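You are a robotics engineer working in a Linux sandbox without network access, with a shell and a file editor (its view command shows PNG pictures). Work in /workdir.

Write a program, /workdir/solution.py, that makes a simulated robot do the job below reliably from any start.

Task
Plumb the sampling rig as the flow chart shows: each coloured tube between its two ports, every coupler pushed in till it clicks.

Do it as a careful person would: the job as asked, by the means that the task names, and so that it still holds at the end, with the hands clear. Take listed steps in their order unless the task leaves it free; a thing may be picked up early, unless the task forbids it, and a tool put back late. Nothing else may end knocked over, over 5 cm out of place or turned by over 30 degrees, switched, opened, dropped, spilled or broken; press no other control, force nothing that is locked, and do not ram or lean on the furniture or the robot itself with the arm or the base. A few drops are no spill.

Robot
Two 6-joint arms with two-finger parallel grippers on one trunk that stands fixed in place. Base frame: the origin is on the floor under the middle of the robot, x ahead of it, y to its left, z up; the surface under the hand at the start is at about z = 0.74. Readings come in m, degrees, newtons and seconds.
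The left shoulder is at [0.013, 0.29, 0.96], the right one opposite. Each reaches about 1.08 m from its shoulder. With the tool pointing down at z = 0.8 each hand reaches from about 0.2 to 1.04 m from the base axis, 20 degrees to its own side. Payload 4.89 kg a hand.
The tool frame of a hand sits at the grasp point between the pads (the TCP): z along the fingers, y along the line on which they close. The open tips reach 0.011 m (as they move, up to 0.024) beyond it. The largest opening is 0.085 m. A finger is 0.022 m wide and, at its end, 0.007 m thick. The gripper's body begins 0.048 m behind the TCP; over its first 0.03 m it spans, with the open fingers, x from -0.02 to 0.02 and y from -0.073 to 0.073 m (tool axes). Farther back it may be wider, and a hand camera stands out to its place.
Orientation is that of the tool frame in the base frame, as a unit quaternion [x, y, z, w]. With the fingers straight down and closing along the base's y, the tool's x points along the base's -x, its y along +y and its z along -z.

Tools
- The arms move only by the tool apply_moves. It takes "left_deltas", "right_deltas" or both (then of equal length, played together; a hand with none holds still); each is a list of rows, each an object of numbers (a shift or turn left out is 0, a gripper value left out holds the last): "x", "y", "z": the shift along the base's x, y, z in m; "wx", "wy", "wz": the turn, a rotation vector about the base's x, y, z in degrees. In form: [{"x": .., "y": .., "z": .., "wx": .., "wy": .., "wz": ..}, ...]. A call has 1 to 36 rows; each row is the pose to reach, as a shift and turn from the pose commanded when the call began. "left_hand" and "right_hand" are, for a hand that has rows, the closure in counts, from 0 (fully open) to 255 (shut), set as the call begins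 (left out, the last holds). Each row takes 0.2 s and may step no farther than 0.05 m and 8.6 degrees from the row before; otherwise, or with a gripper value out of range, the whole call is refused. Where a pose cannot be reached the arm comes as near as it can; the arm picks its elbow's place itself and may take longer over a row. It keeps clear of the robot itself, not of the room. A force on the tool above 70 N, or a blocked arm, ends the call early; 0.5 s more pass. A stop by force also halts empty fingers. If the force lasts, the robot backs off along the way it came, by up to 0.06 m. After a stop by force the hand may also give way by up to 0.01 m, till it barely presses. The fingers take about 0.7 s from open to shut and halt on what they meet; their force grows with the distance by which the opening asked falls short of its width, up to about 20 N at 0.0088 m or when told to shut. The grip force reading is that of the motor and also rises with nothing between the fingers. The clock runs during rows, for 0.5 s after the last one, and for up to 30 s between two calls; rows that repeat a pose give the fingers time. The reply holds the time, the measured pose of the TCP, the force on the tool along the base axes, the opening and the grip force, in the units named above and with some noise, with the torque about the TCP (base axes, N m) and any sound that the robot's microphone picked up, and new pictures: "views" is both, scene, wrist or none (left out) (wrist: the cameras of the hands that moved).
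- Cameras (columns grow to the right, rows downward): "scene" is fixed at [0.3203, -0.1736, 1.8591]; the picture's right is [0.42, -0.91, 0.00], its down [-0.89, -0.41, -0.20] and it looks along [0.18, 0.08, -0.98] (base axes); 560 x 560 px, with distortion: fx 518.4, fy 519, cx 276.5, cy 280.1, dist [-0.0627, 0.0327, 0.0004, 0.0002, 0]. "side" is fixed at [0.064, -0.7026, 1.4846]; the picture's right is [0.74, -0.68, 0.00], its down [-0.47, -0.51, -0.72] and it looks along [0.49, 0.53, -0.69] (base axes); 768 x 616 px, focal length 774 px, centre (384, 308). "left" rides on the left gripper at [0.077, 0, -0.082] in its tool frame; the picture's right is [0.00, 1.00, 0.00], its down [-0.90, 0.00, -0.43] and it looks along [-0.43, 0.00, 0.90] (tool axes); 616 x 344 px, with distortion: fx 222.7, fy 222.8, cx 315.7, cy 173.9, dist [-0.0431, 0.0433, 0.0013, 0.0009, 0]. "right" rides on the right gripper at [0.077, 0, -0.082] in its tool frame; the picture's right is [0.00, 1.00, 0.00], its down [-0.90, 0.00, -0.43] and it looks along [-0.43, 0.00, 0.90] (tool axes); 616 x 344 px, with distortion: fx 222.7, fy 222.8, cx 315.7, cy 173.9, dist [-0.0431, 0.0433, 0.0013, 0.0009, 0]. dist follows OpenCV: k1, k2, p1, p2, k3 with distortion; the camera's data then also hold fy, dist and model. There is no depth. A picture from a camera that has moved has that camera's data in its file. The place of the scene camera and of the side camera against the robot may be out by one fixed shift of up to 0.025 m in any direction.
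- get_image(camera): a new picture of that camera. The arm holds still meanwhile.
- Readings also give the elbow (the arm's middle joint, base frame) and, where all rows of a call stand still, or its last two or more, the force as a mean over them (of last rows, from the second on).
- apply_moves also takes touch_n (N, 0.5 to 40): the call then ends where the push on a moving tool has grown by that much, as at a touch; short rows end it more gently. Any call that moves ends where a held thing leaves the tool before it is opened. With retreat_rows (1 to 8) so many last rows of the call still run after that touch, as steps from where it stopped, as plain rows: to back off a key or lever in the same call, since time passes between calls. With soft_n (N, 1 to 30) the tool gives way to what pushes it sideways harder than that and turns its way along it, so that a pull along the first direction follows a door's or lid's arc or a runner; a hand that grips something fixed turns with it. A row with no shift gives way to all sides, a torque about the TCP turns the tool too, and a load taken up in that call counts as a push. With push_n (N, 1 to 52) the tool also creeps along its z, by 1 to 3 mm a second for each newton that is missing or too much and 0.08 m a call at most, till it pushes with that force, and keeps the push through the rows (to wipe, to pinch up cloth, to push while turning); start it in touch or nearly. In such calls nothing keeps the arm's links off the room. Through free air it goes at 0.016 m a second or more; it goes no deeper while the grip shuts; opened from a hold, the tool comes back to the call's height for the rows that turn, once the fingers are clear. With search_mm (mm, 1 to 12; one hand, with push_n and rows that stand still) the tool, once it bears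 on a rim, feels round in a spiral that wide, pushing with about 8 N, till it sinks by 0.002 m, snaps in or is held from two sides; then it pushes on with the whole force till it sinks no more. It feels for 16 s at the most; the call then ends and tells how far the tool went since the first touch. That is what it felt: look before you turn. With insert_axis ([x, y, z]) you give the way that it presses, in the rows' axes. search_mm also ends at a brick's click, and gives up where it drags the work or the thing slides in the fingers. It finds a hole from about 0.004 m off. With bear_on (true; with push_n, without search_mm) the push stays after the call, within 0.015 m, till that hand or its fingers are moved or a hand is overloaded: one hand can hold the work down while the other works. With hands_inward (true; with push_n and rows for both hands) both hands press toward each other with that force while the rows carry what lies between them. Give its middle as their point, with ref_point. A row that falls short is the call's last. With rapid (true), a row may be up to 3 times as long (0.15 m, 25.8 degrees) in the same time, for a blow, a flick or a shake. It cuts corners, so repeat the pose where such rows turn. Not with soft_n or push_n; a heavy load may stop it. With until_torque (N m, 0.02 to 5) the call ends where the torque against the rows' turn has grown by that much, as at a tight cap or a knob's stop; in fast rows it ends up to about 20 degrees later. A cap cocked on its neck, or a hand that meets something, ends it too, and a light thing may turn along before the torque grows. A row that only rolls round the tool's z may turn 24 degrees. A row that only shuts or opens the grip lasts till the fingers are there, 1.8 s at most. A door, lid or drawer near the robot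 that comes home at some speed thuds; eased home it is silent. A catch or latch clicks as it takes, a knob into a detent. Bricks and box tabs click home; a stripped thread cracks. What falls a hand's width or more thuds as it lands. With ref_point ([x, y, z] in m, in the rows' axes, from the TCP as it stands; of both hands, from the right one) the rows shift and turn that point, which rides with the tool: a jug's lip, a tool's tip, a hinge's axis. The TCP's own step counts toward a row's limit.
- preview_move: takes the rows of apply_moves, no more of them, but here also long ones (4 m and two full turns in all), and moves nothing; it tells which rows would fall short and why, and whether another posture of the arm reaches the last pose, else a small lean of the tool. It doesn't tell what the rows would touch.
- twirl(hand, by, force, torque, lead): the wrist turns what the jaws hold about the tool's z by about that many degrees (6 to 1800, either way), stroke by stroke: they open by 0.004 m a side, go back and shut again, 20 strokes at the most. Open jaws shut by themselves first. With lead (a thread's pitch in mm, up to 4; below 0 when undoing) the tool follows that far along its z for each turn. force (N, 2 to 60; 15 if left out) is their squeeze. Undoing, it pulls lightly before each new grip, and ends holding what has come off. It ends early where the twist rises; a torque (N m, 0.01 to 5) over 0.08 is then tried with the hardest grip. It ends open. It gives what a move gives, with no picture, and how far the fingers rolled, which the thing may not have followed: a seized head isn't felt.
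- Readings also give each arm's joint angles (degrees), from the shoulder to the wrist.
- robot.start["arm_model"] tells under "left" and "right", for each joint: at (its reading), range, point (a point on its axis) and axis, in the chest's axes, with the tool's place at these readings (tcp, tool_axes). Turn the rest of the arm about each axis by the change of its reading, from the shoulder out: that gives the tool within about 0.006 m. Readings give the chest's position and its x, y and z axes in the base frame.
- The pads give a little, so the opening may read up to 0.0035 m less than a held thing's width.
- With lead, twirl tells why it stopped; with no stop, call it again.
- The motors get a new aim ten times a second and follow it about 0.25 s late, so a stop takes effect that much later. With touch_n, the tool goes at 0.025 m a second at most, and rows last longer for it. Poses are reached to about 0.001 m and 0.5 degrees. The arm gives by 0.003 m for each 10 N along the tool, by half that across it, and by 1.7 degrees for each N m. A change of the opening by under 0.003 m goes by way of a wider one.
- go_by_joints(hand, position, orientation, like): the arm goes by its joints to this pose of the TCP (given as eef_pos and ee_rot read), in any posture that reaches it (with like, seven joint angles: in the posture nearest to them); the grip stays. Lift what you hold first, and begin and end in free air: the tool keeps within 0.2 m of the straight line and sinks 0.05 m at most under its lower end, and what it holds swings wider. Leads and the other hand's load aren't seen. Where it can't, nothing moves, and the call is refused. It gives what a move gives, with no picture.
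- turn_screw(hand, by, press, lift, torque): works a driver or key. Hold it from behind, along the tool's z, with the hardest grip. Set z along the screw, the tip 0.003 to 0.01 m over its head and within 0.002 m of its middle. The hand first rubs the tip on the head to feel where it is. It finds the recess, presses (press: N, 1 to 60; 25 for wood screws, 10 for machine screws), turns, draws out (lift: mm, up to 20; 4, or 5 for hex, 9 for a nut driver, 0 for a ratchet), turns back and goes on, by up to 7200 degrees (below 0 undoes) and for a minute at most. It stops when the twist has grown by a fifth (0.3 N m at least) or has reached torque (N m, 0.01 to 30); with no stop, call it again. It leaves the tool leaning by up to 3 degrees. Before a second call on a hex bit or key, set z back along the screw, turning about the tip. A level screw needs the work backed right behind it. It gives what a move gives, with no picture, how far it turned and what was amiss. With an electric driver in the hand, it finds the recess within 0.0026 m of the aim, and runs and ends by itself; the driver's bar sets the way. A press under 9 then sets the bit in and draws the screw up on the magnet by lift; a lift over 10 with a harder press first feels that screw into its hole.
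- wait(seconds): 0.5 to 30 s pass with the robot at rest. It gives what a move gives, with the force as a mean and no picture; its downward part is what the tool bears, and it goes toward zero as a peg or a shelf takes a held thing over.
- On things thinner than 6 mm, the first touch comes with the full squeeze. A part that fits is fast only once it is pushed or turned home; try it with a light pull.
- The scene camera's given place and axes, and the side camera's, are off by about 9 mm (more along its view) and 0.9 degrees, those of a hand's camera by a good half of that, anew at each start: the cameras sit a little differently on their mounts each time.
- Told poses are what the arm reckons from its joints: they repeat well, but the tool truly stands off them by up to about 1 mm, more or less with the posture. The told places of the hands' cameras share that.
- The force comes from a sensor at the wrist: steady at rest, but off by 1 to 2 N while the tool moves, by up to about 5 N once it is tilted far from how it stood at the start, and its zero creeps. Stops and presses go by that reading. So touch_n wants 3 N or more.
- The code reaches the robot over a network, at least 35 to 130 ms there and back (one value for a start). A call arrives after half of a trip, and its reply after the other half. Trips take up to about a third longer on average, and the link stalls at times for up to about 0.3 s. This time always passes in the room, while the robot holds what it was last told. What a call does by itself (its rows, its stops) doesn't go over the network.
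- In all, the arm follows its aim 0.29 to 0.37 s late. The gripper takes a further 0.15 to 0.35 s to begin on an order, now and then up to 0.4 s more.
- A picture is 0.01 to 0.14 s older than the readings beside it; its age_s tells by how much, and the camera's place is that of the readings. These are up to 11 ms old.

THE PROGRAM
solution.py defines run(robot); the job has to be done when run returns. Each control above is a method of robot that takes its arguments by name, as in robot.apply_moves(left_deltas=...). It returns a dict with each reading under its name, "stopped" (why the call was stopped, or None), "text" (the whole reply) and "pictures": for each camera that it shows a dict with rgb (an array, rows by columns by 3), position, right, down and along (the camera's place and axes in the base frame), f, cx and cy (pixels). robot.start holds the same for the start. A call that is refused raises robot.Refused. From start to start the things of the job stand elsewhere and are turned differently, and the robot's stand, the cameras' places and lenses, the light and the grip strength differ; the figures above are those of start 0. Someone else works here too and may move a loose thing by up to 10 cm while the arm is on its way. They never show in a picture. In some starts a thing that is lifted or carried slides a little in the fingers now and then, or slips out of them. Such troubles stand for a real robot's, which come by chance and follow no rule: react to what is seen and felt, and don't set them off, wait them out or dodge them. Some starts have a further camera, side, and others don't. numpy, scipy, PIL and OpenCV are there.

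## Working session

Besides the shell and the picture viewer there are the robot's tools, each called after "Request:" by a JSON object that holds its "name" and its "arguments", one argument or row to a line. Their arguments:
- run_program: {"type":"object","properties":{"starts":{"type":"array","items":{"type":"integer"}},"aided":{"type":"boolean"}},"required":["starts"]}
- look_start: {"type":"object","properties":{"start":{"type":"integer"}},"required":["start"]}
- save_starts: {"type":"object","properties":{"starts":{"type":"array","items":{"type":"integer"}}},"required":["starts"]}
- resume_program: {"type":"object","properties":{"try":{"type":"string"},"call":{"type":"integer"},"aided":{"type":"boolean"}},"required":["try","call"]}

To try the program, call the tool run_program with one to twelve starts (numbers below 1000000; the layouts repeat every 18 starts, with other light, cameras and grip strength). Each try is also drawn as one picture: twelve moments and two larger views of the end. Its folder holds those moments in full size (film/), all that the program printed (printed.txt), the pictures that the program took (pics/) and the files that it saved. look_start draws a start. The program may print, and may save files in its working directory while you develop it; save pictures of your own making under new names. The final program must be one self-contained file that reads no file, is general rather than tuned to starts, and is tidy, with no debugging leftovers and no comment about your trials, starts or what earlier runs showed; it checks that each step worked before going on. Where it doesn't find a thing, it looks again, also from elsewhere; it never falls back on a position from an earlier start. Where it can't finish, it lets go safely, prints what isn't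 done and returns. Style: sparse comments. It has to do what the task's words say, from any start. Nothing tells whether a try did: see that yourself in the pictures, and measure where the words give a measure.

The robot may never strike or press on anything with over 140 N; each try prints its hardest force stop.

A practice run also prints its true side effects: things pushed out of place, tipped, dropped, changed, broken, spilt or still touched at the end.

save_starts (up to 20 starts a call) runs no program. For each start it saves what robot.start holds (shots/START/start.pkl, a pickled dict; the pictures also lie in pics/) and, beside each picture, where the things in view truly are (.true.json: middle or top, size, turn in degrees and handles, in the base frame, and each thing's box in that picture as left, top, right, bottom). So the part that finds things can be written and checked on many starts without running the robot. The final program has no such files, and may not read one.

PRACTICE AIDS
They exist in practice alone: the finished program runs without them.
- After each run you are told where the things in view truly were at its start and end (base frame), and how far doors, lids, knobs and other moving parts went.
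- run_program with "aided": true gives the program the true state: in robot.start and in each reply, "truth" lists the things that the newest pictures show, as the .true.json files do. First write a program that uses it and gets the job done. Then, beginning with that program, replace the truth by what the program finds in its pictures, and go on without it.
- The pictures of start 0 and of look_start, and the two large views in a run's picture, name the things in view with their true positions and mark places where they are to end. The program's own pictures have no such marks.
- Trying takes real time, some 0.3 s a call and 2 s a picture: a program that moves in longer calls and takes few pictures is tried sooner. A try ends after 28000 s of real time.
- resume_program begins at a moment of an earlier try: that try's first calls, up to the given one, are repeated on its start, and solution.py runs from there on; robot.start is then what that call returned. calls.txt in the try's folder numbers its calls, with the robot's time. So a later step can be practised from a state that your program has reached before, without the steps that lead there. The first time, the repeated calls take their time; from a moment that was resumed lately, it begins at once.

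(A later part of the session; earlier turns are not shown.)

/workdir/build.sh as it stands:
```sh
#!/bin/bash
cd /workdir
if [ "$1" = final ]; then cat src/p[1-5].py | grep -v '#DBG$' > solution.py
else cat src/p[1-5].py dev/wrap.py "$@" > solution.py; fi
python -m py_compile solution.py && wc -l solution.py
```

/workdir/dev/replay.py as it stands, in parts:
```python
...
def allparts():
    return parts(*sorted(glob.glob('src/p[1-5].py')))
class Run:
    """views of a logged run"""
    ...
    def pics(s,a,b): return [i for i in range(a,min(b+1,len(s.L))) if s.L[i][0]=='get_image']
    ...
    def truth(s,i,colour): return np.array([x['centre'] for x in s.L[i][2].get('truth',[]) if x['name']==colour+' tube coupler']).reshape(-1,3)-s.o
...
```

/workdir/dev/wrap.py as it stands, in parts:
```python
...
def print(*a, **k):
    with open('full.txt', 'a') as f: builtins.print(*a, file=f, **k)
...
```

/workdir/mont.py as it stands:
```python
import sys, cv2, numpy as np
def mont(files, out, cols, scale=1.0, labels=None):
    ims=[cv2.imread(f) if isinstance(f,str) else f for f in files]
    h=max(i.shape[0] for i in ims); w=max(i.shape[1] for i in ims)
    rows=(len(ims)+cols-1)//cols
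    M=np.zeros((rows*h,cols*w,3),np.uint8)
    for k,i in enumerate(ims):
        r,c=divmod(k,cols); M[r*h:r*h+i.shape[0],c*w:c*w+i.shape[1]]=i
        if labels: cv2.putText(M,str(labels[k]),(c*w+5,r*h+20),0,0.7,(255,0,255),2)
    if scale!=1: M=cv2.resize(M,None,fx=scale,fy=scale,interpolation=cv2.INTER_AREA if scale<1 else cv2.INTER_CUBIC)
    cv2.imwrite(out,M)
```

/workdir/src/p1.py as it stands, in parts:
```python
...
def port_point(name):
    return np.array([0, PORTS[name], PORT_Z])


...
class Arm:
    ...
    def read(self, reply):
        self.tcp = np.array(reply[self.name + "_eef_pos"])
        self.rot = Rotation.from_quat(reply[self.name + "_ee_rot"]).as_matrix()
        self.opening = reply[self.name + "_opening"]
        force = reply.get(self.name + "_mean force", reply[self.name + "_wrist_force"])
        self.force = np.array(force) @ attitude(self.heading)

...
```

Request:
{"name": "run_program", "arguments": {
  "starts": [1800,3601,5402,7203,9004,10805,12606,14407,16208,18009,19810,21611]
}}

```text
start 1800: the program ran to its end; ended at 431 s after 267 calls; force stops 0; side effects: none; picture: runs/015_start1800/film.png
truly, at the start (base frame, m): blue tube middle [0.449, 0.186, 0.743]; blue tube coupler middle [0.414, 0.346, 0.747], turned 20.0 degrees; blue tube coupler middle [0.497, 0.03, 0.747], turned 18.0 degrees; green tube middle [0.556, -0.013, 0.743]; green tube coupler middle [0.559, 0.15, 0.747], turned 5.0 degrees; green tube coupler middle [0.566, -0.176, 0.747], turned 5.0 degrees; yellow tube middle [0.644, -0.382, 0.743]; yellow tube coupler middle [0.648, -0.219, 0.747], turned 0.0 degrees; yellow tube coupler middle [0.628, -0.544, 0.747], turned 0.0 degrees; red tube middle [0.496, -0.385, 0.743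]; red tube coupler middle [0.485, -0.222, 0.747], turned 5.0 degrees; red tube coupler middle [0.494, -0.548, 0.747], turned 6.0 degrees
truly, at the end (base frame, m): blue tube middle [0.581, 0.086, 0.778]; blue tube coupler middle [0.663, 0.162, 0.785], turned 115.0 degrees; blue tube coupler middle [0.664, 0.01, 0.785], turned -87.0 degrees; green tube middle [0.58, 0.001, 0.774]; green tube coupler middle [0.663, 0.07, 0.785], turned -118.0 degrees; green tube coupler middle [0.663, -0.07, 0.785], turned -89.0 degrees; yellow tube middle [0.579, -0.2, 0.776]; yellow tube coupler middle [0.664, -0.13, 0.785], turned 114.0 degrees; yellow tube coupler middle [0.663, -0.27, 0.785], turned 102.0 degrees; red tube middle [0.58, -0.285, 0.779]; red tube coupler middle [0.664, -0.21, 0.785], turned 161.0 degrees; red tube coupler middle [0.663, -0.362, 0.785], turned -49.0 degrees
All four tubes are plugged in.

start 3601: the program ran to its end; ended at 391 s after 246 calls; force stops 0; side effects: none; picture: runs/015_start3601/film.png
truly, at the start (base frame, m): blue tube middle [0.441, 0.319, 0.743]; blue tube coupler middle [0.439, 0.482, 0.747], turned 8.0 degrees; blue tube coupler middle [0.456, 0.156, 0.747], turned 7.0 degrees; green tube middle [0.567, 0.359, 0.743]; green tube coupler middle [0.511, 0.512, 0.747], turned 26.0 degrees; green tube coupler middle [0.636, 0.211, 0.747], turned 26.0 degrees; yellow tube middle [0.579, -0.088, 0.743]; yellow tube coupler middle [0.512, 0.061, 0.747], turned 25.0 degrees; yellow tube coupler middle [0.633, -0.242, 0.747], turned 25.0 degrees; red tube middle [0.469, -0.18, 0.743]; red tube coupler middle [0.482, -0.017, 0.747], turned -3.0 degrees; red tube coupler middle [0.443, -0.341, 0.747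], turned -3.0 degrees
truly, at the end (base frame, m): blue tube middle [0.581, 0.287, 0.778]; blue tube coupler middle [0.664, 0.362, 0.785], turned 37.0 degrees; blue tube coupler middle [0.663, 0.21, 0.785], turned -82.0 degrees; green tube middle [0.58, 0.201, 0.774]; green tube coupler middle [0.663, 0.27, 0.785], turned 111.0 degrees; green tube coupler middle [0.663, 0.13, 0.785], turned -89.0 degrees; yellow tube middle [0.579, 0.0, 0.776]; yellow tube coupler middle [0.663, 0.07, 0.785], turned -70.0 degrees; yellow tube coupler middle [0.664, -0.07, 0.785], turned -85.0 degrees; red tube middle [0.58, -0.085, 0.778]; red tube coupler middle [0.663, -0.01, 0.785], turned 167.0 degrees; red tube coupler middle [0.663, -0.162, 0.785], turned 158.0 degrees
All four tubes are plugged in.

start 5402: the program ran to its end; ended at 395 s after 247 calls; force stops 0; side effects: none; picture: runs/015_start5402/film.png
truly, at the start (base frame, m): blue tube middle [0.338, 0.236, 0.743]; blue tube coupler middle [0.357, 0.398, 0.747], turned 0.0 degrees; blue tube coupler middle [0.332, 0.073, 0.747], turned -1.0 degrees; green tube middle [0.518, 0.222, 0.743]; green tube coupler middle [0.527, 0.385, 0.747], turned 3.0 degrees; green tube coupler middle [0.523, 0.059, 0.747], turned 3.0 degrees; yellow tube middle [0.453, -0.161, 0.743]; yellow tube coupler middle [0.449, 0.003, 0.747], turned 0.0 degrees; yellow tube coupler middle [0.469, -0.323, 0.747], turned 19.0 degrees; red tube middle [0.393, -0.277, 0.743]; red tube coupler middle [0.332, -0.126, 0.747], turned 21.0 degrees; red tube coupler middle [0.443, -0.432, 0.747], turned 23.0 degrees
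truly, at the end (base frame, m): blue tube middle [0.481, 0.186, 0.778]; blue tube coupler middle [0.563, 0.262, 0.785], turned -102.0 degrees; blue tube coupler middle [0.564, 0.11, 0.784], turned -174.0 degrees; green tube middle [0.48, 0.102, 0.773]; green tube coupler middle [0.564, 0.17, 0.785], turned -129.0 degrees; green tube coupler middle [0.563, 0.03, 0.785], turned -89.0 degrees; yellow tube middle [0.479, -0.1, 0.775]; yellow tube coupler middle [0.564, -0.03, 0.785], turned -102.0 degrees; yellow tube coupler middle [0.563, -0.17, 0.785], turned -54.0 degrees; red tube middle [0.48, -0.186, 0.778]; red tube coupler middle [0.562, -0.11, 0.784], turned 10.0 degrees; red tube coupler middle [0.563, -0.262, 0.785], turned 7.0 degrees
All four tubes are plugged in.

start 7203: the program ran to its end; ended at 560 s after 350 calls; force stops 0; side effects: none; picture: runs/015_start7203/film.png
truly, at the start (base frame, m): blue tube middle [0.564, 0.252, 0.743]; blue tube coupler middle [0.534, 0.413, 0.747], turned 18.0 degrees; blue tube coupler middle [0.606, 0.095, 0.747], turned 16.0 degrees; green tube middle [0.556, 0.141, 0.745]; green tube coupler middle [0.588, 0.301, 0.747], turned -99.0 degrees; green tube coupler middle [0.543, -0.021, 0.747], turned 8.0 degrees; yellow tube middle [0.621, -0.343, 0.743]; yellow tube coupler middle [0.596, -0.182, 0.747], turned 10.0 degrees; yellow tube coupler middle [0.628, -0.506, 0.747], turned 4.0 degrees; red tube middle [0.595, -0.394, 0.745]; red tube coupler middle [0.657, -0.243, 0.747], turned -114.0 degrees; red tube coupler middle [0.526, -0.542, 0.747], turned -12.0 degrees; flow chart middle [0.936, -0.172, 0.873], turned -98.0 degrees
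truly, at the end (base frame, m): blue tube middle [0.581, 0.137, 0.778]; blue tube coupler middle [0.663, 0.212, 0.785], turned 89.0 degrees; blue tube coupler middle [0.663, 0.06, 0.785], turned -86.0 degrees; green tube middle [0.579, 0.05, 0.775]; green tube coupler middle [0.663, 0.12, 0.785], turned -91.0 degrees; green tube coupler middle [0.663, -0.02, 0.785], turned -27.0 degrees; yellow tube middle [0.579, -0.149, 0.775]; yellow tube coupler middle [0.663, -0.08, 0.785], turned -112.0 degrees; yellow tube coupler middle [0.663, -0.22, 0.785], turned 122.0 degrees; red tube middle [0.582, -0.235, 0.779]; red tube coupler middle [0.664, -0.16, 0.785], turned 89.0 degrees; red tube coupler middle [0.664, -0.312, 0.785], turned 90.0 degrees
All four tubes are plugged in.

start 9004: the program ran to its end; ended at 447 s after 286 calls; force stops 0; side effects: none; picture: runs/015_start9004/film.png
truly, at the start (base frame, m): blue tube middle [0.43, 0.318, 0.743]; blue tube coupler middle [0.377, 0.472, 0.747], turned 26.0 degrees; blue tube coupler middle [0.494, 0.168, 0.747], turned 25.0 degrees; green tube middle [0.512, 0.262, 0.743]; green tube coupler middle [0.479, 0.422, 0.747], turned 18.0 degrees; green tube coupler middle [0.557, 0.105, 0.747], turned 17.0 degrees; yellow tube middle [0.387, -0.128, 0.743]; yellow tube coupler middle [0.357, 0.032, 0.747], turned 12.0 degrees; yellow tube coupler middle [0.404, -0.291, 0.747], turned 12.0 degrees; red tube middle [0.478, -0.258, 0.743]; red tube coupler middle [0.485, -0.095, 0.747], turned -2.0 degrees; red tube coupler middle [0.457, -0.42, 0.747], turned -1.0 degrees; flow chart middle [0.82, -0.008, 0.873], turned -86.0 degrees
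truly, at the end (base frame, m): blue tube middle [0.481, 0.186, 0.777]; blue tube coupler middle [0.563, 0.262, 0.785], turned -71.0 degrees; blue tube coupler middle [0.564, 0.11, 0.785], turned -87.0 degrees; green tube middle [0.479, 0.101, 0.773]; green tube coupler middle [0.563, 0.17, 0.785], turned -179.0 degrees; green tube coupler middle [0.563, 0.03, 0.785], turned -92.0 degrees; yellow tube middle [0.478, -0.1, 0.778]; yellow tube coupler middle [0.563, -0.03, 0.785], turned -110.0 degrees; yellow tube coupler middle [0.563, -0.17, 0.785], turned -68.0 degrees; red tube middle [0.481, -0.186, 0.776]; red tube coupler middle [0.564, -0.11, 0.785], turned -99.0 degrees; red tube coupler middle [0.563, -0.262, 0.785], turned -64.0 degrees
All four tubes are plugged in.

start 10805: the program ran to its end; ended at 485 s after 286 calls; force stops 0; side effects: none; picture: runs/015_start10805/film.png
truly, at the start (base frame, m): blue tube middle [0.332, 0.308, 0.743]; blue tube coupler middle [0.368, 0.467, 0.747], turned -6.0 degrees; blue tube coupler middle [0.307, 0.147, 0.747], turned -7.0 degrees; green tube middle [0.477, 0.287, 0.743]; green tube coupler middle [0.432, 0.444, 0.747], turned 22.0 degrees; green tube coupler middle [0.535, 0.135, 0.747], turned 22.0 degrees; yellow tube middle [0.56, -0.219, 0.743]; yellow tube coupler middle [0.553, -0.056, 0.747], turned 9.0 degrees; yellow tube coupler middle [0.561, -0.383, 0.747], turned 13.0 degrees; red tube middle [0.383, -0.037, 0.743]; red tube coupler middle [0.401, 0.125, 0.747], turned -5.0 degrees; red tube coupler middle [0.353, -0.197, 0.747], turned -4.0 degrees; flow chart middle [0.782, -0.003, 0.873], turned -100.0 degrees
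truly, at the end (base frame, m): blue tube middle [0.481, 0.237, 0.778]; blue tube coupler middle [0.563, 0.312, 0.785], turned -96.0 degrees; blue tube coupler middle [0.563, 0.16, 0.785], turned -110.0 degrees; green tube middle [0.479, 0.15, 0.775]; green tube coupler middle [0.563, 0.22, 0.785], turned -92.0 degrees; green tube coupler middle [0.564, 0.08, 0.785], turned 43.0 degrees; yellow tube middle [0.479, -0.05, 0.775]; yellow tube coupler middle [0.563, 0.02, 0.785], turned -85.0 degrees; yellow tube coupler middle [0.564, -0.12, 0.785], turned -53.0 degrees; red tube middle [0.481, -0.136, 0.779]; red tube coupler middle [0.564, -0.06, 0.785], turned 169.0 degrees; red tube coupler middle [0.563, -0.212, 0.785], turned -66.0 degrees
All four tubes are plugged in.

start 12606: the program ran to its end; ended at 439 s after 267 calls; force stops 0; side effects: none; picture: runs/015_start12606/film.png
truly, at the start (base frame, m): blue tube middle [0.435, 0.299, 0.743]; blue tube coupler middle [0.505, 0.447, 0.747], turned -18.0 degrees; blue tube coupler middle [0.378, 0.146, 0.747], turned -19.0 degrees; green tube middle [0.497, 0.151, 0.743]; green tube coupler middle [0.55, 0.306, 0.747], turned -13.0 degrees; green tube coupler middle [0.457, -0.007, 0.747], turned -13.0 degrees; yellow tube middle [0.467, -0.323, 0.743]; yellow tube coupler middle [0.499, -0.163, 0.747], turned -10.0 degrees; yellow tube coupler middle [0.422, -0.48, 0.747], turned -10.0 degrees; red tube middle [0.348, -0.238, 0.743]; red tube coupler middle [0.341, -0.075, 0.747], turned 3.0 degrees; red tube coupler middle [0.341, -0.401, 0.747], turned 4.0 degrees; flow chart middle [0.809, 0.021, 0.873], turned -101.0 degrees
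truly, at the end (base frame, m): blue tube middle [0.482, 0.137, 0.777]; blue tube coupler middle [0.564, 0.212, 0.785], turned -89.0 degrees; blue tube coupler middle [0.564, 0.06, 0.785], turned -16.0 degrees; green tube middle [0.479, 0.049, 0.774]; green tube coupler middle [0.563, 0.12, 0.785], turned -89.0 degrees; green tube coupler middle [0.563, -0.02, 0.785], turned 78.0 degrees; yellow tube middle [0.479, -0.15, 0.776]; yellow tube coupler middle [0.563, -0.08, 0.785], turned -86.0 degrees; yellow tube coupler middle [0.564, -0.22, 0.785], turned -37.0 degrees; red tube middle [0.481, -0.236, 0.779]; red tube coupler middle [0.564, -0.16, 0.785], turned -145.0 degrees; red tube coupler middle [0.564, -0.312, 0.785], turned -36.0 degrees
All four tubes are plugged in.

start 14407: the program ran to its end; ended at 427 s after 266 calls; force stops 0; side effects: none; picture: runs/015_start14407/film.png
truly, at the start (base frame, m): blue tube middle [0.308, 0.155, 0.743]; blue tube coupler middle [0.335, 0.316, 0.747], turned -2.0 degrees; blue tube coupler middle [0.293, -0.008, 0.747], turned -4.0 degrees; green tube middle [0.478, 0.149, 0.743]; green tube coupler middle [0.455, 0.31, 0.747], turned 14.0 degrees; green tube coupler middle [0.514, -0.011, 0.747], turned 14.0 degrees; yellow tube middle [0.384, -0.2, 0.743]; yellow tube coupler middle [0.375, -0.037, 0.747], turned 4.0 degrees; yellow tube coupler middle [0.379, -0.363, 0.747], turned 4.0 degrees; red tube middle [0.43, -0.307, 0.743]; red tube coupler middle [0.481, -0.151, 0.747], turned -17.0 degrees; red tube coupler middle [0.367, -0.457, 0.747], turned -16.0 degrees; flow chart middle [0.847, 0.036, 0.873], turned -82.0 degrees
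truly, at the end (base frame, m): blue tube middle [0.431, 0.136, 0.779]; blue tube coupler middle [0.514, 0.212, 0.785], turned -110.0 degrees; blue tube coupler middle [0.513, 0.06, 0.785], turned 73.0 degrees; green tube middle [0.429, 0.052, 0.774]; green tube coupler middle [0.513, 0.12, 0.785], turned 107.0 degrees; green tube coupler middle [0.513, -0.02, 0.785], turned -90.0 degrees; yellow tube middle [0.429, -0.15, 0.775]; yellow tube coupler middle [0.513, -0.08, 0.785], turned -134.0 degrees; yellow tube coupler middle [0.513, -0.22, 0.785], turned 93.0 degrees; red tube middle [0.431, -0.236, 0.778]; red tube coupler middle [0.514, -0.16, 0.785], turned -133.0 degrees; red tube coupler middle [0.513, -0.312, 0.785], turned -102.0 degrees
All four tubes are plugged in.

start 16208: the program ran to its end; ended at 426 s after 266 calls; force stops 0; side effects: none; picture: runs/015_start16208/film.png
truly, at the start (base frame, m): blue tube middle [0.527, 0.15, 0.743]; blue tube coupler middle [0.535, 0.313, 0.747], turned 4.0 degrees; blue tube coupler middle [0.531, -0.013, 0.747], turned 3.0 degrees; green tube middle [0.356, 0.055, 0.743]; green tube coupler middle [0.368, 0.218, 0.747], turned 2.0 degrees; green tube coupler middle [0.358, -0.108, 0.747], turned 2.0 degrees; yellow tube middle [0.381, -0.196, 0.743]; yellow tube coupler middle [0.377, -0.032, 0.747], turned 3.0 degrees; yellow tube coupler middle [0.372, -0.358, 0.747], turned 3.0 degrees; red tube middle [0.474, -0.32, 0.743]; red tube coupler middle [0.523, -0.164, 0.747], turned -16.0 degrees; red tube coupler middle [0.412, -0.471, 0.747], turned -16.0 degrees; flow chart middle [0.934, 0.002, 0.873], turned -94.0 degrees
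truly, at the end (base frame, m): blue tube middle [0.531, 0.138, 0.775]; blue tube coupler middle [0.613, 0.212, 0.785], turned 100.0 degrees; blue tube coupler middle [0.614, 0.06, 0.785], turned -89.0 degrees; green tube middle [0.529, 0.05, 0.778]; green tube coupler middle [0.613, 0.12, 0.785], turned 122.0 degrees; green tube coupler middle [0.613, -0.02, 0.785], turned -84.0 degrees; yellow tube middle [0.529, -0.15, 0.778]; yellow tube coupler middle [0.614, -0.08, 0.785], turned -90.0 degrees; yellow tube coupler middle [0.613, -0.22, 0.785], turned -25.0 degrees; red tube middle [0.531, -0.237, 0.776]; red tube coupler middle [0.613, -0.16, 0.785], turned -88.0 degrees; red tube coupler middle [0.613, -0.312, 0.785], turned -26.0 degrees
All four tubes are plugged in.

start 18009: the program ran to its end; ended at 460 s after 287 calls; force stops 0; side effects: none; picture: runs/015_start18009/film.png
truly, at the start (base frame, m): blue tube middle [0.431, 0.315, 0.745]; blue tube coupler middle [0.436, 0.478, 0.747], turned 5.0 degrees; blue tube coupler middle [0.454, 0.155, 0.747], turned -1.0 degrees; green tube middle [0.422, 0.247, 0.743]; green tube coupler middle [0.482, 0.398, 0.747], turned -15.0 degrees; green tube coupler middle [0.391, 0.088, 0.747], turned -1.0 degrees; yellow tube middle [0.471, -0.278, 0.743]; yellow tube coupler middle [0.435, -0.119, 0.747], turned 14.0 degrees; yellow tube coupler middle [0.493, -0.44, 0.747], turned 14.0 degrees; red tube middle [0.357, -0.226, 0.743]; red tube coupler middle [0.314, -0.068, 0.747], turned 17.0 degrees; red tube coupler middle [0.388, -0.386, 0.747], turned 17.0 degrees; flow chart middle [0.819, 0.008, 0.873], turned -80.0 degrees
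truly, at the end (base frame, m): blue tube middle [0.431, 0.186, 0.778]; blue tube coupler middle [0.513, 0.262, 0.785], turned -94.0 degrees; blue tube coupler middle [0.514, 0.11, 0.785], turned 33.0 degrees; green tube middle [0.43, 0.1, 0.775]; green tube coupler middle [0.513, 0.17, 0.785], turned 133.0 degrees; green tube coupler middle [0.513, 0.03, 0.785], turned -90.0 degrees; yellow tube middle [0.429, -0.099, 0.776]; yellow tube coupler middle [0.514, -0.03, 0.785], turned 135.0 degrees; yellow tube coupler middle [0.513, -0.17, 0.785], turned 112.0 degrees; red tube middle [0.431, -0.186, 0.778]; red tube coupler middle [0.514, -0.11, 0.785], turned 163.0 degrees; red tube coupler middle [0.514, -0.262, 0.785], turned -84.0 degrees
All four tubes are plugged in.

start 19810: the program ran to its end; ended at 472 s after 307 calls; force stops 0; side effects: none; picture: runs/015_start19810/film.png
truly, at the start (base frame, m): blue tube middle [0.338, 0.27, 0.743]; blue tube coupler middle [0.338, 0.433, 0.747], turned 7.0 degrees; blue tube coupler middle [0.35, 0.107, 0.747], turned 6.0 degrees; green tube middle [0.481, 0.212, 0.743]; green tube coupler middle [0.475, 0.376, 0.747], turned 8.0 degrees; green tube coupler middle [0.501, 0.051, 0.747], turned 8.0 degrees; yellow tube middle [0.417, -0.251, 0.743]; yellow tube coupler middle [0.468, -0.097, 0.747], turned -16.0 degrees; yellow tube coupler middle [0.353, -0.402, 0.747], turned -16.0 degrees; red tube middle [0.389, -0.208, 0.745]; red tube coupler middle [0.34, -0.052, 0.747], turned 27.0 degrees; red tube coupler middle [0.443, -0.362, 0.747], turned -63.0 degrees; flow chart middle [0.764, -0.03, 0.873], turned -78.0 degrees
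truly, at the end (base frame, m): blue tube middle [0.431, 0.186, 0.778]; blue tube coupler middle [0.513, 0.262, 0.785], turned -93.0 degrees; blue tube coupler middle [0.513, 0.11, 0.785], turned -53.0 degrees; green tube middle [0.429, 0.102, 0.773]; green tube coupler middle [0.514, 0.17, 0.785], turned 17.0 degrees; green tube coupler middle [0.513, 0.03, 0.785], turned -91.0 degrees; yellow tube middle [0.429, -0.1, 0.773]; yellow tube coupler middle [0.512, -0.03, 0.784], turned -5.0 degrees; yellow tube coupler middle [0.514, -0.17, 0.785], turned -65.0 degrees; red tube middle [0.43, -0.186, 0.776]; red tube coupler middle [0.512, -0.11, 0.785], turned 70.0 degrees; red tube coupler middle [0.513, -0.262, 0.784], turned 176.0 degrees
All four tubes are plugged in.

start 21611: the program ran to its end; ended at 456 s after 288 calls; force stops 0; side effects: none; picture: runs/015_start21611/film.png
truly, at the start (base frame, m): blue tube middle [0.294, 0.193, 0.743]; blue tube coupler middle [0.298, 0.356, 0.747], turned 6.0 degrees; blue tube coupler middle [0.304, 0.03, 0.747], turned 5.0 degrees; green tube middle [0.456, 0.09, 0.743]; green tube coupler middle [0.441, 0.252, 0.747], turned 12.0 degrees; green tube coupler middle [0.485, -0.071, 0.747], turned 11.0 degrees; yellow tube middle [0.547, -0.126, 0.743]; yellow tube coupler middle [0.55, 0.037, 0.747], turned 0.0 degrees; yellow tube coupler middle [0.532, -0.288, 0.747], turned 0.0 degrees; red tube middle [0.336, -0.161, 0.743]; red tube coupler middle [0.35, 0.002, 0.747], turned -4.0 degrees; red tube coupler middle [0.308, -0.322, 0.747], turned -3.0 degrees
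truly, at the end (base frame, m): blue tube middle [0.48, 0.186, 0.778]; blue tube coupler middle [0.563, 0.262, 0.785], turned -122.0 degrees; blue tube coupler middle [0.563, 0.11, 0.785], turned 81.0 degrees; green tube middle [0.48, 0.102, 0.774]; green tube coupler middle [0.563, 0.17, 0.785], turned 143.0 degrees; green tube coupler middle [0.563, 0.03, 0.785], turned -91.0 degrees; yellow tube middle [0.479, -0.099, 0.776]; yellow tube coupler middle [0.563, -0.03, 0.785], turned 107.0 degrees; yellow tube coupler middle [0.563, -0.17, 0.785], turned -52.0 degrees; red tube middle [0.48, -0.186, 0.779]; red tube coupler middle [0.564, -0.11, 0.785], turned -167.0 degrees; red tube coupler middle [0.563, -0.262, 0.785], turned -17.0 degrees
All four tubes are plugged in.
```

```bash
cd /workdir; ls runs/015_start19810 runs | tail -40 | tr '\n' ' '; sed -n 30,75p runs/015_start19810/calls.txt | cut -c1-200; for r in runs/015_*; do echo $r $(grep -c snap $r/calls.txt) $(grep -c search $r/calls.txt); done
```

```text
011_start15 011_start4 011_start7 011_start8 012_start10 012_start11 012_start12 012_start13 012_start17 012_start3 012_start6 012_start9 013_start22 013_start25 013_start3 013_start31 013_start35 013_start37 013_start59 013_start62 015_start10805 015_start12606 015_start14407 015_start16208 015_start1800 015_start18009 015_start19810 015_start21611 015_start3601 015_start5402 015_start7203 015_start9004  runs/015_start19810: calls.txt film film.png pics printed.txt solution.py 30 20.6 s get_image
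31 31.4 s preview_move
32 33.9 s apply_moves
33 35.8 s apply_moves
34 35.9 s get_image
35 38.5 s apply_moves
36 40.2 s apply_moves
37 42.3 s apply_moves
38 43.8 s apply_moves
39 45.2 s apply_moves
40 46.3 s apply_moves
41 47.8 s apply_moves
42 51.1 s apply_moves
43 51.1 s get_image
44 51.2 s get_image
45 52.8 s apply_moves
46 52.8 s get_image
47 52.9 s get_image
48 55.0 s apply_moves
49 55.0 s get_image
50 55.1 s get_image
51 64.8 s preview_move
52 68.1 s apply_moves
53 70.0 s apply_moves
54 70.0 s get_image
55 72.7 s apply_moves
56 74.5 s apply_moves
57 79.0 s apply_moves
58 80.6 s apply_moves
59 80.6 s get_image
60 81.9 s apply_moves
61 85.1 s apply_moves
62 88.0 s apply_moves
63 89.1 s apply_moves
64 90.8 s apply_moves
65 91.7 s apply_moves
66 93.4 s apply_moves
67 94.5 s apply_moves
68 95.7 s apply_moves
69 99.0 s apply_moves
70 99.1 s get_image
71 99.2 s get_image
72 100.7 s apply_moves
73 100.7 s get_image
74 100.8 s get_image
75 102.9 s apply_moves
runs/015_start10805 0 0
runs/015_start12606 0 0
runs/015_start14407 0 0
runs/015_start16208 0 0
runs/015_start1800 0 0
runs/015_start18009 0 0
runs/015_start19810 0 0
runs/015_start21611 0 0
runs/015_start3601 0 0
runs/015_start5402 0 0
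runs/015_start7203 0 0
runs/015_start9004 0 0
```

View /workdir/runs/015_start19810/film.png

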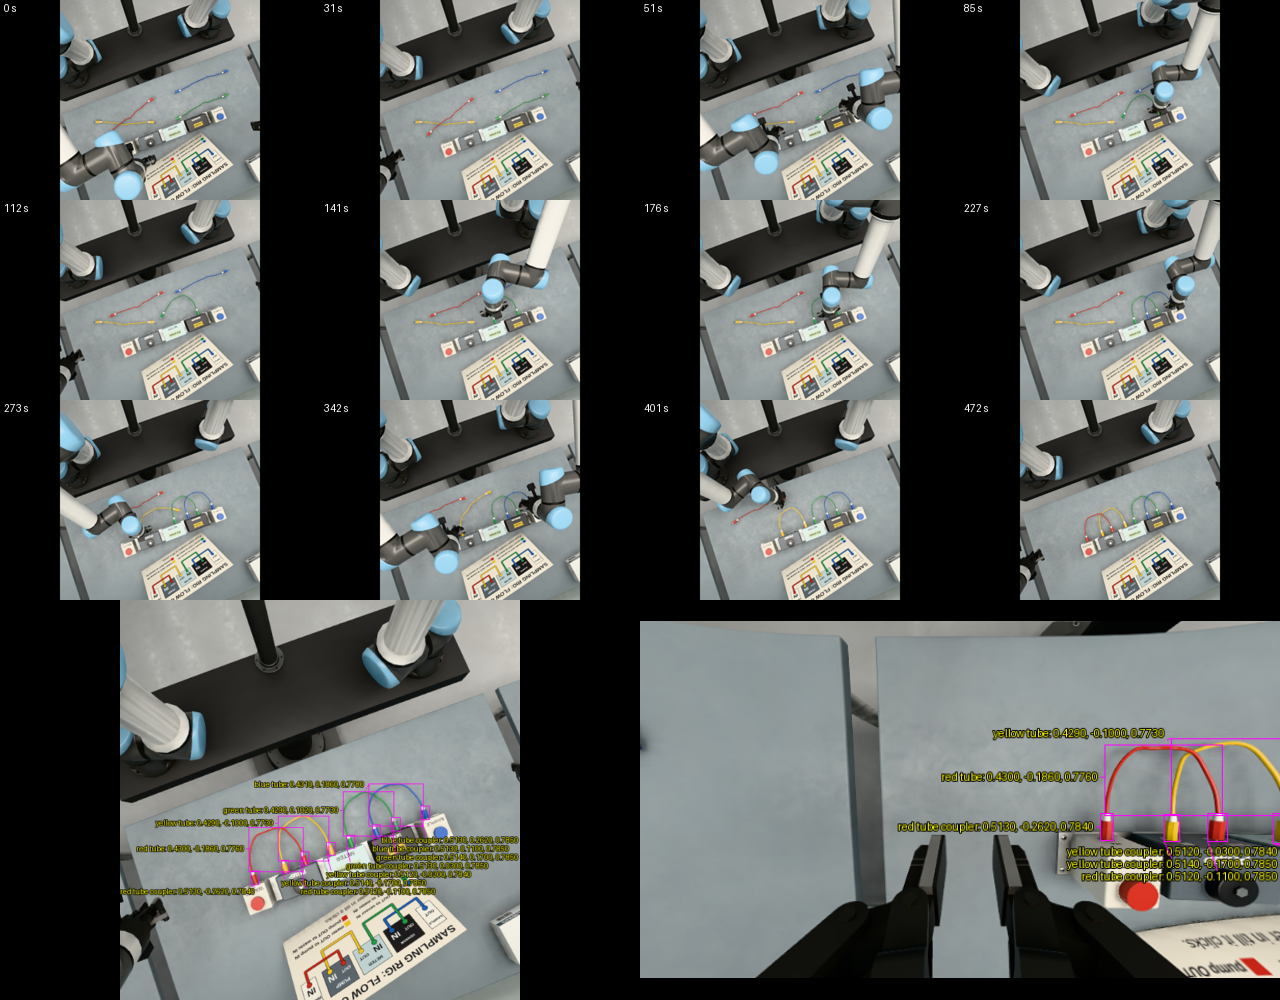

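```bash
cd /workdir && cp solution.py final_015.py && ./build.sh
```

```text
1168 solution.py
```

Request:
{"name": "run_program", "arguments": {
  "starts": [5402,19810],
  "aided": true
}}

```text
start 5402: the program ran to its end; ended at 388 s after 246 calls; force stops 0; side effects: none; picture: runs/016_start5402/film.png
truly, at the start (base frame, m): blue tube middle [0.338, 0.236, 0.743]; blue tube coupler middle [0.357, 0.398, 0.747], turned 0.0 degrees; blue tube coupler middle [0.332, 0.073, 0.747], turned -1.0 degrees; green tube middle [0.518, 0.222, 0.743]; green tube coupler middle [0.527, 0.385, 0.747], turned 3.0 degrees; green tube coupler middle [0.523, 0.059, 0.747], turned 3.0 degrees; yellow tube middle [0.453, -0.161, 0.743]; yellow tube coupler middle [0.449, 0.003, 0.747], turned 0.0 degrees; yellow tube coupler middle [0.469, -0.323, 0.747], turned 19.0 degrees; red tube middle [0.393, -0.277, 0.743]; red tube coupler middle [0.332, -0.126, 0.747], turned 21.0 degrees; red tube coupler middle [0.443, -0.432, 0.747], turned 23.0 degrees
truly, at the end (base frame, m): blue tube middle [0.481, 0.187, 0.777]; blue tube coupler middle [0.563, 0.262, 0.785], turned -6.0 degrees; blue tube coupler middle [0.564, 0.11, 0.785], turned -17.0 degrees; green tube middle [0.479, 0.101, 0.774]; green tube coupler middle [0.563, 0.17, 0.785], turned 52.0 degrees; green tube coupler middle [0.563, 0.03, 0.785], turned -90.0 degrees; yellow tube middle [0.479, -0.1, 0.776]; yellow tube coupler middle [0.563, -0.03, 0.785], turned -91.0 degrees; yellow tube coupler middle [0.563, -0.17, 0.785], turned 98.0 degrees; red tube middle [0.48, -0.186, 0.779]; red tube coupler middle [0.564, -0.11, 0.785], turned -156.0 degrees; red tube coupler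 middle [0.563, -0.262, 0.785], turned 2.0 degrees
All four tubes are plugged in. rounds 9 failed 0 cpu 52

start 19810: the program ran to its end; ended at 477 s after 309 calls; force stops 0; side effects: none; picture: runs/016_start19810/film.png
truly, at the start (base frame, m): blue tube middle [0.338, 0.27, 0.743]; blue tube coupler middle [0.338, 0.433, 0.747], turned 7.0 degrees; blue tube coupler middle [0.35, 0.107, 0.747], turned 6.0 degrees; green tube middle [0.481, 0.212, 0.743]; green tube coupler middle [0.475, 0.376, 0.747], turned 8.0 degrees; green tube coupler middle [0.501, 0.051, 0.747], turned 8.0 degrees; yellow tube middle [0.417, -0.251, 0.743]; yellow tube coupler middle [0.468, -0.097, 0.747], turned -16.0 degrees; yellow tube coupler middle [0.353, -0.402, 0.747], turned -16.0 degrees; red tube middle [0.389, -0.208, 0.745]; red tube coupler middle [0.34, -0.052, 0.747], turned 27.0 degrees; red tube coupler middle [0.443, -0.362, 0.747], turned -63.0 degrees; flow chart middle [0.764, -0.03, 0.873], turned -78.0 degrees
truly, at the end (base frame, m): blue tube middle [0.431, 0.187, 0.777]; blue tube coupler middle [0.513, 0.262, 0.785], turned -85.0 degrees; blue tube coupler middle [0.513, 0.11, 0.785], turned 76.0 degrees; green tube middle [0.43, 0.102, 0.774]; green tube coupler middle [0.514, 0.17, 0.785], turned 59.0 degrees; green tube coupler middle [0.514, 0.03, 0.785], turned -90.0 degrees; yellow tube middle [0.429, -0.099, 0.776]; yellow tube coupler middle [0.513, -0.03, 0.785], turned -159.0 degrees; yellow tube coupler middle [0.513, -0.17, 0.785], turned -49.0 degrees; red tube middle [0.431, -0.186, 0.779]; red tube coupler middle [0.514, -0.11, 0.785], turned -125.0 degrees; red tube coupler middle [0.513, -0.262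, 0.785], turned -60.0 degrees
All four tubes are plugged in. rounds 12 failed 0 cpu 79
```

```bash
cd /workdir && cp final_015.py solution.py; for r in $(ls -d runs/*_start5402 | tail -1) $(ls -d runs/*_start19810 | tail -1); do echo == $r; grep -v "stopped in row.*changed by" $r/full.txt | cut -c1-170; done
```

```text
== runs/016_start5402
cal left 17 0.12 0.48 [ 5.745e-01 -4.000e-04  7.398e-01  5.520e-02] [ 2.17  3.37 -0.18  0.44  0.08 -1.82  0.33 -0.44 -0.11 -0.23]
cal right 16 0.31 0.53 [0.5745 0.0019 0.7399 0.0708] [ 2.14  5.59 -0.09  0.46  3.1   4.57 -5.69  0.07  0.57 -0.12]
ROUND 1 #31 ('right', 'yellow', 17, 'pump IN', 0.03, [-0.107, -0.319, 0.007, -77.617, 15.005, 0.0])
  close [ 0.5 -0.6  0.  -0.1  0. ] 0.01
  down [ 0.6 -0.1 -0.8 -0.3  0.1 -0.1] [ 0.   0.3 -0.4] shut 0.0139 [-0.2  0.3 -0.3]
  held 0.7 0.5 0.093 0.0139
  push [ 9.3 -1.  -0.4 -0.1  0.1 -0.3] [-0.2 -3.3 -0.9]
   #42 t=55.0 heard: snap
  home -15.9 [-9.4 -1.8  1.6] True
  pull -0.0 [ 8.  -0.9 -1.9]
ROUND 2 #58 ('left', 'yellow', 1, 'meter OUT', 0.0, [-0.161, 0.068, 0.007, 87.704, 15.003, 0.0])
  close [ 0.7  0.5  0.  -0.2  0. ] 0.008
  down [-0.2  0.4 -0.1  0.3  0.   0. ] [-0.1 -0.1  0.7] shut 0.0139 [-0.2 -0.1  0.8]
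  held -0.0 0.5 0.025 0.0139
  push [ 9.8  0.4  0.2  0.3 -0.1  0.3] [ 0.4  1.2 -1. ]
   #69 t=102.3 heard: snap
  home -15.1 [-10.3   2.1   1.2] True
  pull -0.0 [ 5.8  3.  -0.5]
ROUND 3 #85 ('right', 'red', 1, 'pump OUT', 0.02, [-0.241, -0.129, 0.007, 110.594, 14.995, 0.0])
  close [-0.5 -0.8  0.  -0.7  0. ] 0.007
  down [ 0.4  0.1 -0.6  0.1  0.1  0.2] [ 0.7 -0.1  1. ] shut 0.0139 [ 1.  -0.1  0.8]
  held 0.2 6.0 0.02 0.0139
  push [ 2.  -0.3 -0.5  0.  -0.2 -0.1] [ 0.4 -0.9 -0.1]
   #96 t=150.6 the right tool went since the first touch: [0.0098, -0.0001, 0.0009] | heard: snap | stopped in row 3 (right hand): it sank and bears again, or is held fro
  SEARCH [14.3 -1.   0.7  0.1 -2.5 -0.4] [-6.4 -1.6  1.3]
  pull -0.0 [ 2.4  0.8 -1. ]
ROUND 4 #112 ('right', 'red', 17, 'waste IN', 0.0, [-0.181, -0.34, 0.007, -94.009, 15.006, 0.0])
  close [ 0.4 -1.   0.   0.   0. ] 0.006
  down [ 0.1  0.1 -0.3  0.1  0.  -0.1] [ 0.5  0.8 -0.3] shut 0.0139 [ 0.3  0.6 -0.6]
  held 0.6 0.5 0.11 0.0139
  push [ 8.7 -0.6 -0.  -0.3 -0.3  0.1] [ 2.4 -1.  -1. ]
   #123 t=195.0 heard: snap
  home -15.8 [-9.  -1.8  2.1] True
  pull 0.0 [ 6.4 -1.6 -1.4]
ROUND 5 #139 ('left', 'green', 1, 'sensor OUT', 1.28, [-0.049, 0.381, 0.007, 88.83, 14.989, 0.0])
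  close [ 1.1  0.3  0.   0.3 -0. ] 0.019
  down [-0.4 -0.1  0.   0.3 -0.1 -0. ] [-0.1 -0.1  0.3] shut 0.0136 [-0.  -0.2  0.4]
  held 0.6 0.5 0.026 0.0139
  push [ 9.1  0.1 -0.2 -0.1 -0.1 -0.1] [-0.1  0.6 -1. ]
   #150 t=239.9 heard: snap
  home -15.8 [-10.2   1.7   2.5] True
  pull -0.3 [ 7.   0.3 -1.2]
ROUND 6 #166 ('right', 'green', 17, 'meter IN', 0.1, [-0.134, -0.039, 0.007, -76.277, 14.987, 0.0])
  close [ 0.7 -0.7  0.   0.6  0. ] 0.021
  down [-0.2  0.  -0.3  0.2  0.2 -0.3] [-0.1  0.1 -0.7] shut 0.0149 [-0.3  0.1 -0.3]
  held 1.0 -1.0 0.095 0.0149
  push [ 8.2 -0.8 -0.3 -0.5 -0.2 -0.3] [ 0.9 -0.9 -0.2]
   #177 t=284.8 heard: snap
  home -16.9 [-9.2 -0.5  2.1] True
  pull -0.0 [ 5.9 -0.5 -1. ]
ROUND 7 #193 ('left', 'blue', 17, 'sensor IN', 0.04, [-0.243, 0.077, 0.007, -94.79, 14.997, 0.0])
  close [ 0.1  0.8  0.   0.2 -0. ] 0.016
  down [ 0.8 -0.3  0.2  0.1 -0.2  0.3] [-1.4  0.4 -0.2] shut 0.0139 [-1.2  0.2  0.1]
  held -0.0 1.5 0.024 0.0139
  push [ 2.8  0.4  0.1  0.4  0.2 -0.2] [-1.6  1.1  0.3]
   #204 t=328.1 the left tool went since the first touch: [0.0098, 0.0004, 0.0012] | heard: snap | stopped in row 3 (left hand): it sank and bears again, or is held from 
  SEARCH [14.5  0.6  1.  -0.3 -2.3 -0.2] [-8.1  0.8  1.7]
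  pull -0.1 [ 1.6  0.5 -0.5]
ROUND 8 #220 ('left', 'blue', 1, 'sample OUT', 0.0, [-0.227, 0.302, 0.007, 115.085, 15.007, 0.0])
  close [ 0.5  0.6  0.  -0.1 -0. ] 0.018
  down [ 0.1 -0.2 -0.2  0.2 -0.2  0. ] [-0.  -0.7  0.2] shut 0.0139 [-0.9 -0.7  0.4]
  held -0.6 1.0 0.025 0.0139
  push [ 9.7  0.3 -0.5 -0.3 -0.3  0.1] [ 0.6 -0.  -1.1]
   #231 t=371.8 heard: snap
  home -15.1 [-10.3   1.4   2.2] True
  pull -0.1 [ 7.  -0.4 -1.4]
ROUND 9 #246 None
All four tubes are plugged in.
== runs/016_start19810
cal left 15 0.1 0.51 [ 5.243e-01 -2.000e-04  7.402e-01 -1.899e-01] [ 1.41  0.57  0.18 -0.73 -2.81 -0.8   9.69 -0.5   0.09  0.51]
cal right 13 0.13 0.42 [ 5.247e-01 -5.000e-04  7.408e-01 -2.910e-02] [ 1.86  0.29  0.79 -0.57 -1.13 -1.55  4.01  0.01  0.2   0.03]
ROUND 1 #31 ('right', 'red', 17, None, -2.49, [-0.082, -0.361, 0.007, -63.647, 0.0, 0.0])
  close [-0.4  0.4 -0.  -0.  -0. ] 0.005
  down [ 0.1 -0.   0.2 -0.3 -0.1  0.4] [ 0.  -0.1 -0.6] shut 0.014 [ 0.1  0.4 -0.2]
ROUND 2 #51 ('left', 'green', 1, 'sensor OUT', 0.22, [-0.049, 0.371, 0.007, 94.416, 15.004, 0.0])
  close [-0.3  0.5  0.   0.1  0. ] 0.011
  down [ 0.8  0.3 -0.1 -0.2 -0.3  0.2] [ 0.7 -0.7  0. ] shut 0.014 [ 0.8 -0.8 -0.1]
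  held 0.1 0.0 0.013 0.014
  push [ 9.   0.3 -0.1 -0.2 -0.2  0. ] [ 1.2  0.6 -1.2]
   #62 t=85.3 heard: snap
  home -15.1 [-9.6  2.2 -0.1] True
  pull -0.0 [ 6.3  0.9 -1.9]
ROUND 3 #78 ('left', 'green', 17, 'meter IN', 0.0, [-0.072, -0.027, 0.007, -53.096, 15.009, 0.0])
  close [ 0.4  1.   0.  -0.6  0. ] 0.013
  down [ 0.4 -0.2  0.8 -0.4  0.3  0.2] [-0.9  0.4 -0.1] shut 0.0145 [-0.9  0.4  0.1]
  held -0.5 -0.5 0.079 0.0145
  push [ 9.4  0.4  0.5  0.3 -0.1 -0.1] [ 1.9  0.5 -1. ]
  home -16.2 [-9.7  2.3  0.8] False
   #90 t=130.5 heard: snap
  home -14.7 [-12.6   2.3   2.1] True
  pull -0.1 [ 7.7  0.9 -2.5]
ROUND 4 #106 ('left', 'blue', 17, 'sensor IN', 0.04, [-0.174, 0.11, 0.007, -87.211, 15.034, 0.0])
  close [ 0.3  1.1  0.  -0.6  0. ] 0.01
  down [-0.5  0.1 -0.4 -0.2 -0.2  0.2] [-0.3  0.2 -0.3] shut 0.014 [-0.3  0.1 -0.5]
  held 0.6 0.5 0.019 0.014
  push [ 8.6  0.3 -0.1 -0.   0.1  0.1] [ 2.2  0.2 -0.8]
   #117 t=174.8 heard: snap
  home -16.2 [-9.2  2.5  1.3] True
  pull -0.1 [ 6.5  1.3 -1.9]
ROUND 5 #133 ('left', 'blue', 1, 'sample OUT', 0.0, [-0.207, 0.313, 0.007, 108.235, 15.008, 0.0])
  close [-0.2  0.   0.  -0.1  0. ] 0.01
  down [-0.3  0.2 -0.1  0.  -0.2  0.2] [ 1.3 -1.2 -0.3] shut 0.014 [ 1.3 -1.3 -0.2]
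  held -0.4 -0.5 0.017 0.014
  push [ 8.5  0.4 -0.3 -0.2  0.2 -0.2] [ 0.2  1.  -0.7]
   #144 t=218.9 heard: snap
  home -16.1 [-9.8  2.9  0.6] True
  pull 0.0 [ 5.8  1.  -2.4]
ROUND 6 #160 ('right', 'yellow', 17, 'pump IN', 2.05, [-0.17, -0.398, 0.007, -109.243, 15.023, 0.0])
  close [-0.2  0.8  0.  -0.1  0. ] 0.008
  down [ 0.5  0.2 -0.6 -0.2 -0.   0.1] [ 0.6 -1.9  0.1] shut 0.014 [ 0.4 -1.8 -0.1]
  held 1.4 1.5 0.036 0.014
  push [ 8.5  0.5  0.9  0.1 -0.3 -0. ] [1.  0.2 0.1]
   #171 t=263.4 heard: snap
  home -16.1 [-10.1  -0.6   1.7] True
  pull -0.0 [ 4.1 -1.1 -0.8]
ROUND 7 #187 ('right', 'yellow', 3, None, -2.85, [-0.095, 0.03, 0.007, 61.893, 15.0, 0.0])
  bare [-0.6  0.3  1.3] 0.0075 3.1
  down [ 0.2 -0.5 -2.1  0.2 -0.2 -0.1] [-1.8 -0.5  0.7] shut 0.0044 [-0.6 -0.4  0.6]
ROUND 8 #208 ('right', 'red', 17, None, -3.6, [-0.177, -0.306, 0.007, -85.164, 0.0, 0.0])
  close [-0.8  0.7  0.   0.3  0. ] 0.004
  down [ 0.9 -0.   0.1 -0.2  0.4 -0.1] [-1.2 -0.3 -0.4] shut 0.014 [-1.5 -0.7 -0.1]
ROUND 9 #228 ('left', 'yellow', 1, 'meter OUT', 0.0, [-0.188, 0.056, 0.007, 96.107, 15.037, 0.0])
  close [ 0.2 -0.  -0.  -0.1  0. ] 0.009
  down [ 0.3 -0.2 -0.  -0.1  0.   0.3] [ 0.7 -1.   0.6] shut 0.014 [ 0.4 -1.  -0.1]
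  held -0.2 0.0 0.023 0.014
  push [ 9.7  0.4  0.5 -0.3 -0.3  0.6] [ 0.4  0.3 -1.6]
   #239 t=373.3 heard: snap
  home -15.2 [-9.4  2.7  0.8] True
  pull 0.0 [ 5.9  0.1 -2.2]
ROUND 10 #255 ('right', 'red', 1, 'pump OUT', 0.03, [-0.188, -0.147, 0.007, 90.215, 14.98, 0.0])
  close [-0.3  1.2  0.  -0.4  0. ] 0.007
  down [ 0.4 -0.4  0.2 -0.4 -0.1  0. ] [-0.8 -1.2  0.3] shut 0.014 [-1.  -1.4  0.4]
  held -0.0 0.5 0.057 0.014
  push [ 8.6  0.3  0.1  0.2 -0.1  0.1] [ 1.1  1.3 -0.9]
  home -16.3 [-9.3  1.   1.6] False
   #267 t=417.5 heard: snap
  home -14.9 [-15.3   1.7   3.1] True
  pull -0.0 [ 5.2  0.8 -1.4]
ROUND 11 #283 ('right', 'red', 17, 'waste IN', 0.0, [-0.208, -0.329, 0.007, -103.77, 15.008, 0.0])
  close [-0.7  0.9  0.   0.1  0. ] 0.007
  down [ 0.7 -0.3  0.4 -0.1 -0.  -0.2] [-0.1 -1.1 -0.6] shut 0.014 [-0.5 -1.1 -0.6]
  held -0.5 0.5 0.03 0.014
  push [2.8 0.4 0.2 0.  0.2 0. ] [-0.3  1.3  2.4]
   #294 t=462.2 the right tool went since the first touch: [0.008, 0.0001, 0.0027] | heard: snap | stopped in row 3 (right hand): it sank and bears again, or is held from
  SEARCH [13.9  0.3  2.6 -0.3 -5.7  0.3] [-8.2  1.7  2.8]
  pull 0.1 [ 5.4  0.3 -2.2]
ROUND 12 #309 None
All four tubes are plugged in.
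```

```bash
cd /workdir && cat > dev/t17.py <<'E'
from replay import *
import re
S=allparts(); out=[]
for run in sorted(glob.glob('runs/01[1236]_*')+glob.glob('runs/00[567]_*')):
    try: R=Run(S,run)
    except Exception as e: continue
    txt=re.split(r'ROUND ',open(run+'/full.txt').read())[1:]
    for k,r in enumerate(R.R[:-1]):
        m=r['move']
        if not(m and m['port']): continue
        for i in R.pics(r['n'],R.R[k+1]['n'])[::-1][:6]:
            t=R.truth(i,m['tube'])
            if len(t):
                d=t-S.port_point(m['port']); d=d[np.linalg.norm(d,axis=1).argmin()]
                if np.linalg.norm(d)<0.025:
                    out.append((round(d[0]*1e3,1),round(d[2]*1e3,1),'snap' in txt[k],'SEARCH' in txt[k],'FAILED' in txt[k])); break
from collections import Counter
for k,v in sorted(Counter(out).items()): print([float(x) for x in k[:2]],'snap',k[2],'search',k[3],'failed',k[4],v)
E
python dev/t17.py; grep -n "preview_move\|get_image" runs/015_start19810/calls.txt | awk '{printf "%s%s ", $1, substr($4,1,1)}' | sed -E 's/[0-9]+://g' | fold -w 200; echo; sed -n 225,300p runs/015_start19810/calls.txt | awk '{printf "%s:%s%s ", $1,$2, substr($4,1,1)}'
```

```text
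[-17.0, -0.0] snap False search False failed True 3
[-16.0, -1.0] snap False search False failed True 1
[-16.0, -0.0] snap False search False failed True 12
[-13.0, -1.0] snap True search False failed False 2
[-13.0, -0.0] snap False search False failed True 1
[-13.0, -0.0] snap True search False failed False 6
[-12.0, -1.0] snap True search False failed False 14
[-12.0, -0.0] snap True search False failed False 167
[-12.0, -0.0] snap True search True failed False 2
[-11.0, -1.0] snap True search False failed False 6
[-11.0, -0.0] snap True search False failed False 52
[-11.0, -0.0] snap True search True failed False 31
[-11.0, -0.0] snap True search True failed True 1
2g 3g 5g 6g 8g 9g 11g 12g 14g 15g 17g 18g 20g 21g 23g 24g 26g 27g 29g 30g 31p 34g 43g 44g 46g 47g 49g 50g 51p 54g 59g 70g 71g 73g 74g 76g 77g 78p 81g 86g 97g 98g 100g 101g 103g 104g 105p 108g 113g 124
g 125g 127g 128g 130g 131g 132p 135g 140g 151g 152g 154g 155g 157g 158g 159p 162g 167g 178g 179g 181g 182g 184g 185g 186p 189g 199g 200g 202g 203g 205g 206g 207p 210g 219g 220g 222g 223g 225g 226g 227
p 230g 235g 246g 247g 249g 250g 252g 253g 254p 257g 262g 273g 274g 276g 277g 279g 280g 281p 284g 289g 300g 301g 303g 304g 306g 307g 
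225:345.9g 226:345.9g 227:351.5p 228:355.0a 229:356.9a 230:356.9g 231:359.5a 232:361.4a 233:365.9a 234:367.4a 235:367.4g 236:368.8a 237:372.0a 238:374.9a 239:376.0a 240:377.4a 241:378.4a 242:379.8a 243:380.9a 244:382.2a 245:385.5a 246:385.6g 247:385.6g 248:387.1a 249:387.2g 250:387.2g 251:389.4a 252:389.4g 253:389.5g 254:393.8p 255:396.9a 256:398.8a 257:398.8g 258:401.2a 259:403.1a 260:407.6a 261:409.1a 262:409.1g 263:410.4a 264:413.6a 265:416.5a 266:417.6a 267:419.3a 268:420.2a 269:421.7a 270:422.8a 271:424.1a 272:427.4a 273:427.4g 274:427.5g 275:429.0a 276:429.0g 277:429.1g 278:431.2a 279:431.2g 280:431.3g 281:434.0p 282:437.5a 283:439.4a 284:439.4g 285:441.8a 286:443.5a 287:448.4a 288:449.9a 289:449.9g 290:451.2a 291:454.5a 292:457.4a 293:458.5a 294:460.0a 295:460.9a 296:462.4a 297:463.5a 298:464.8a 299:468.0a 300:468.1g 
```

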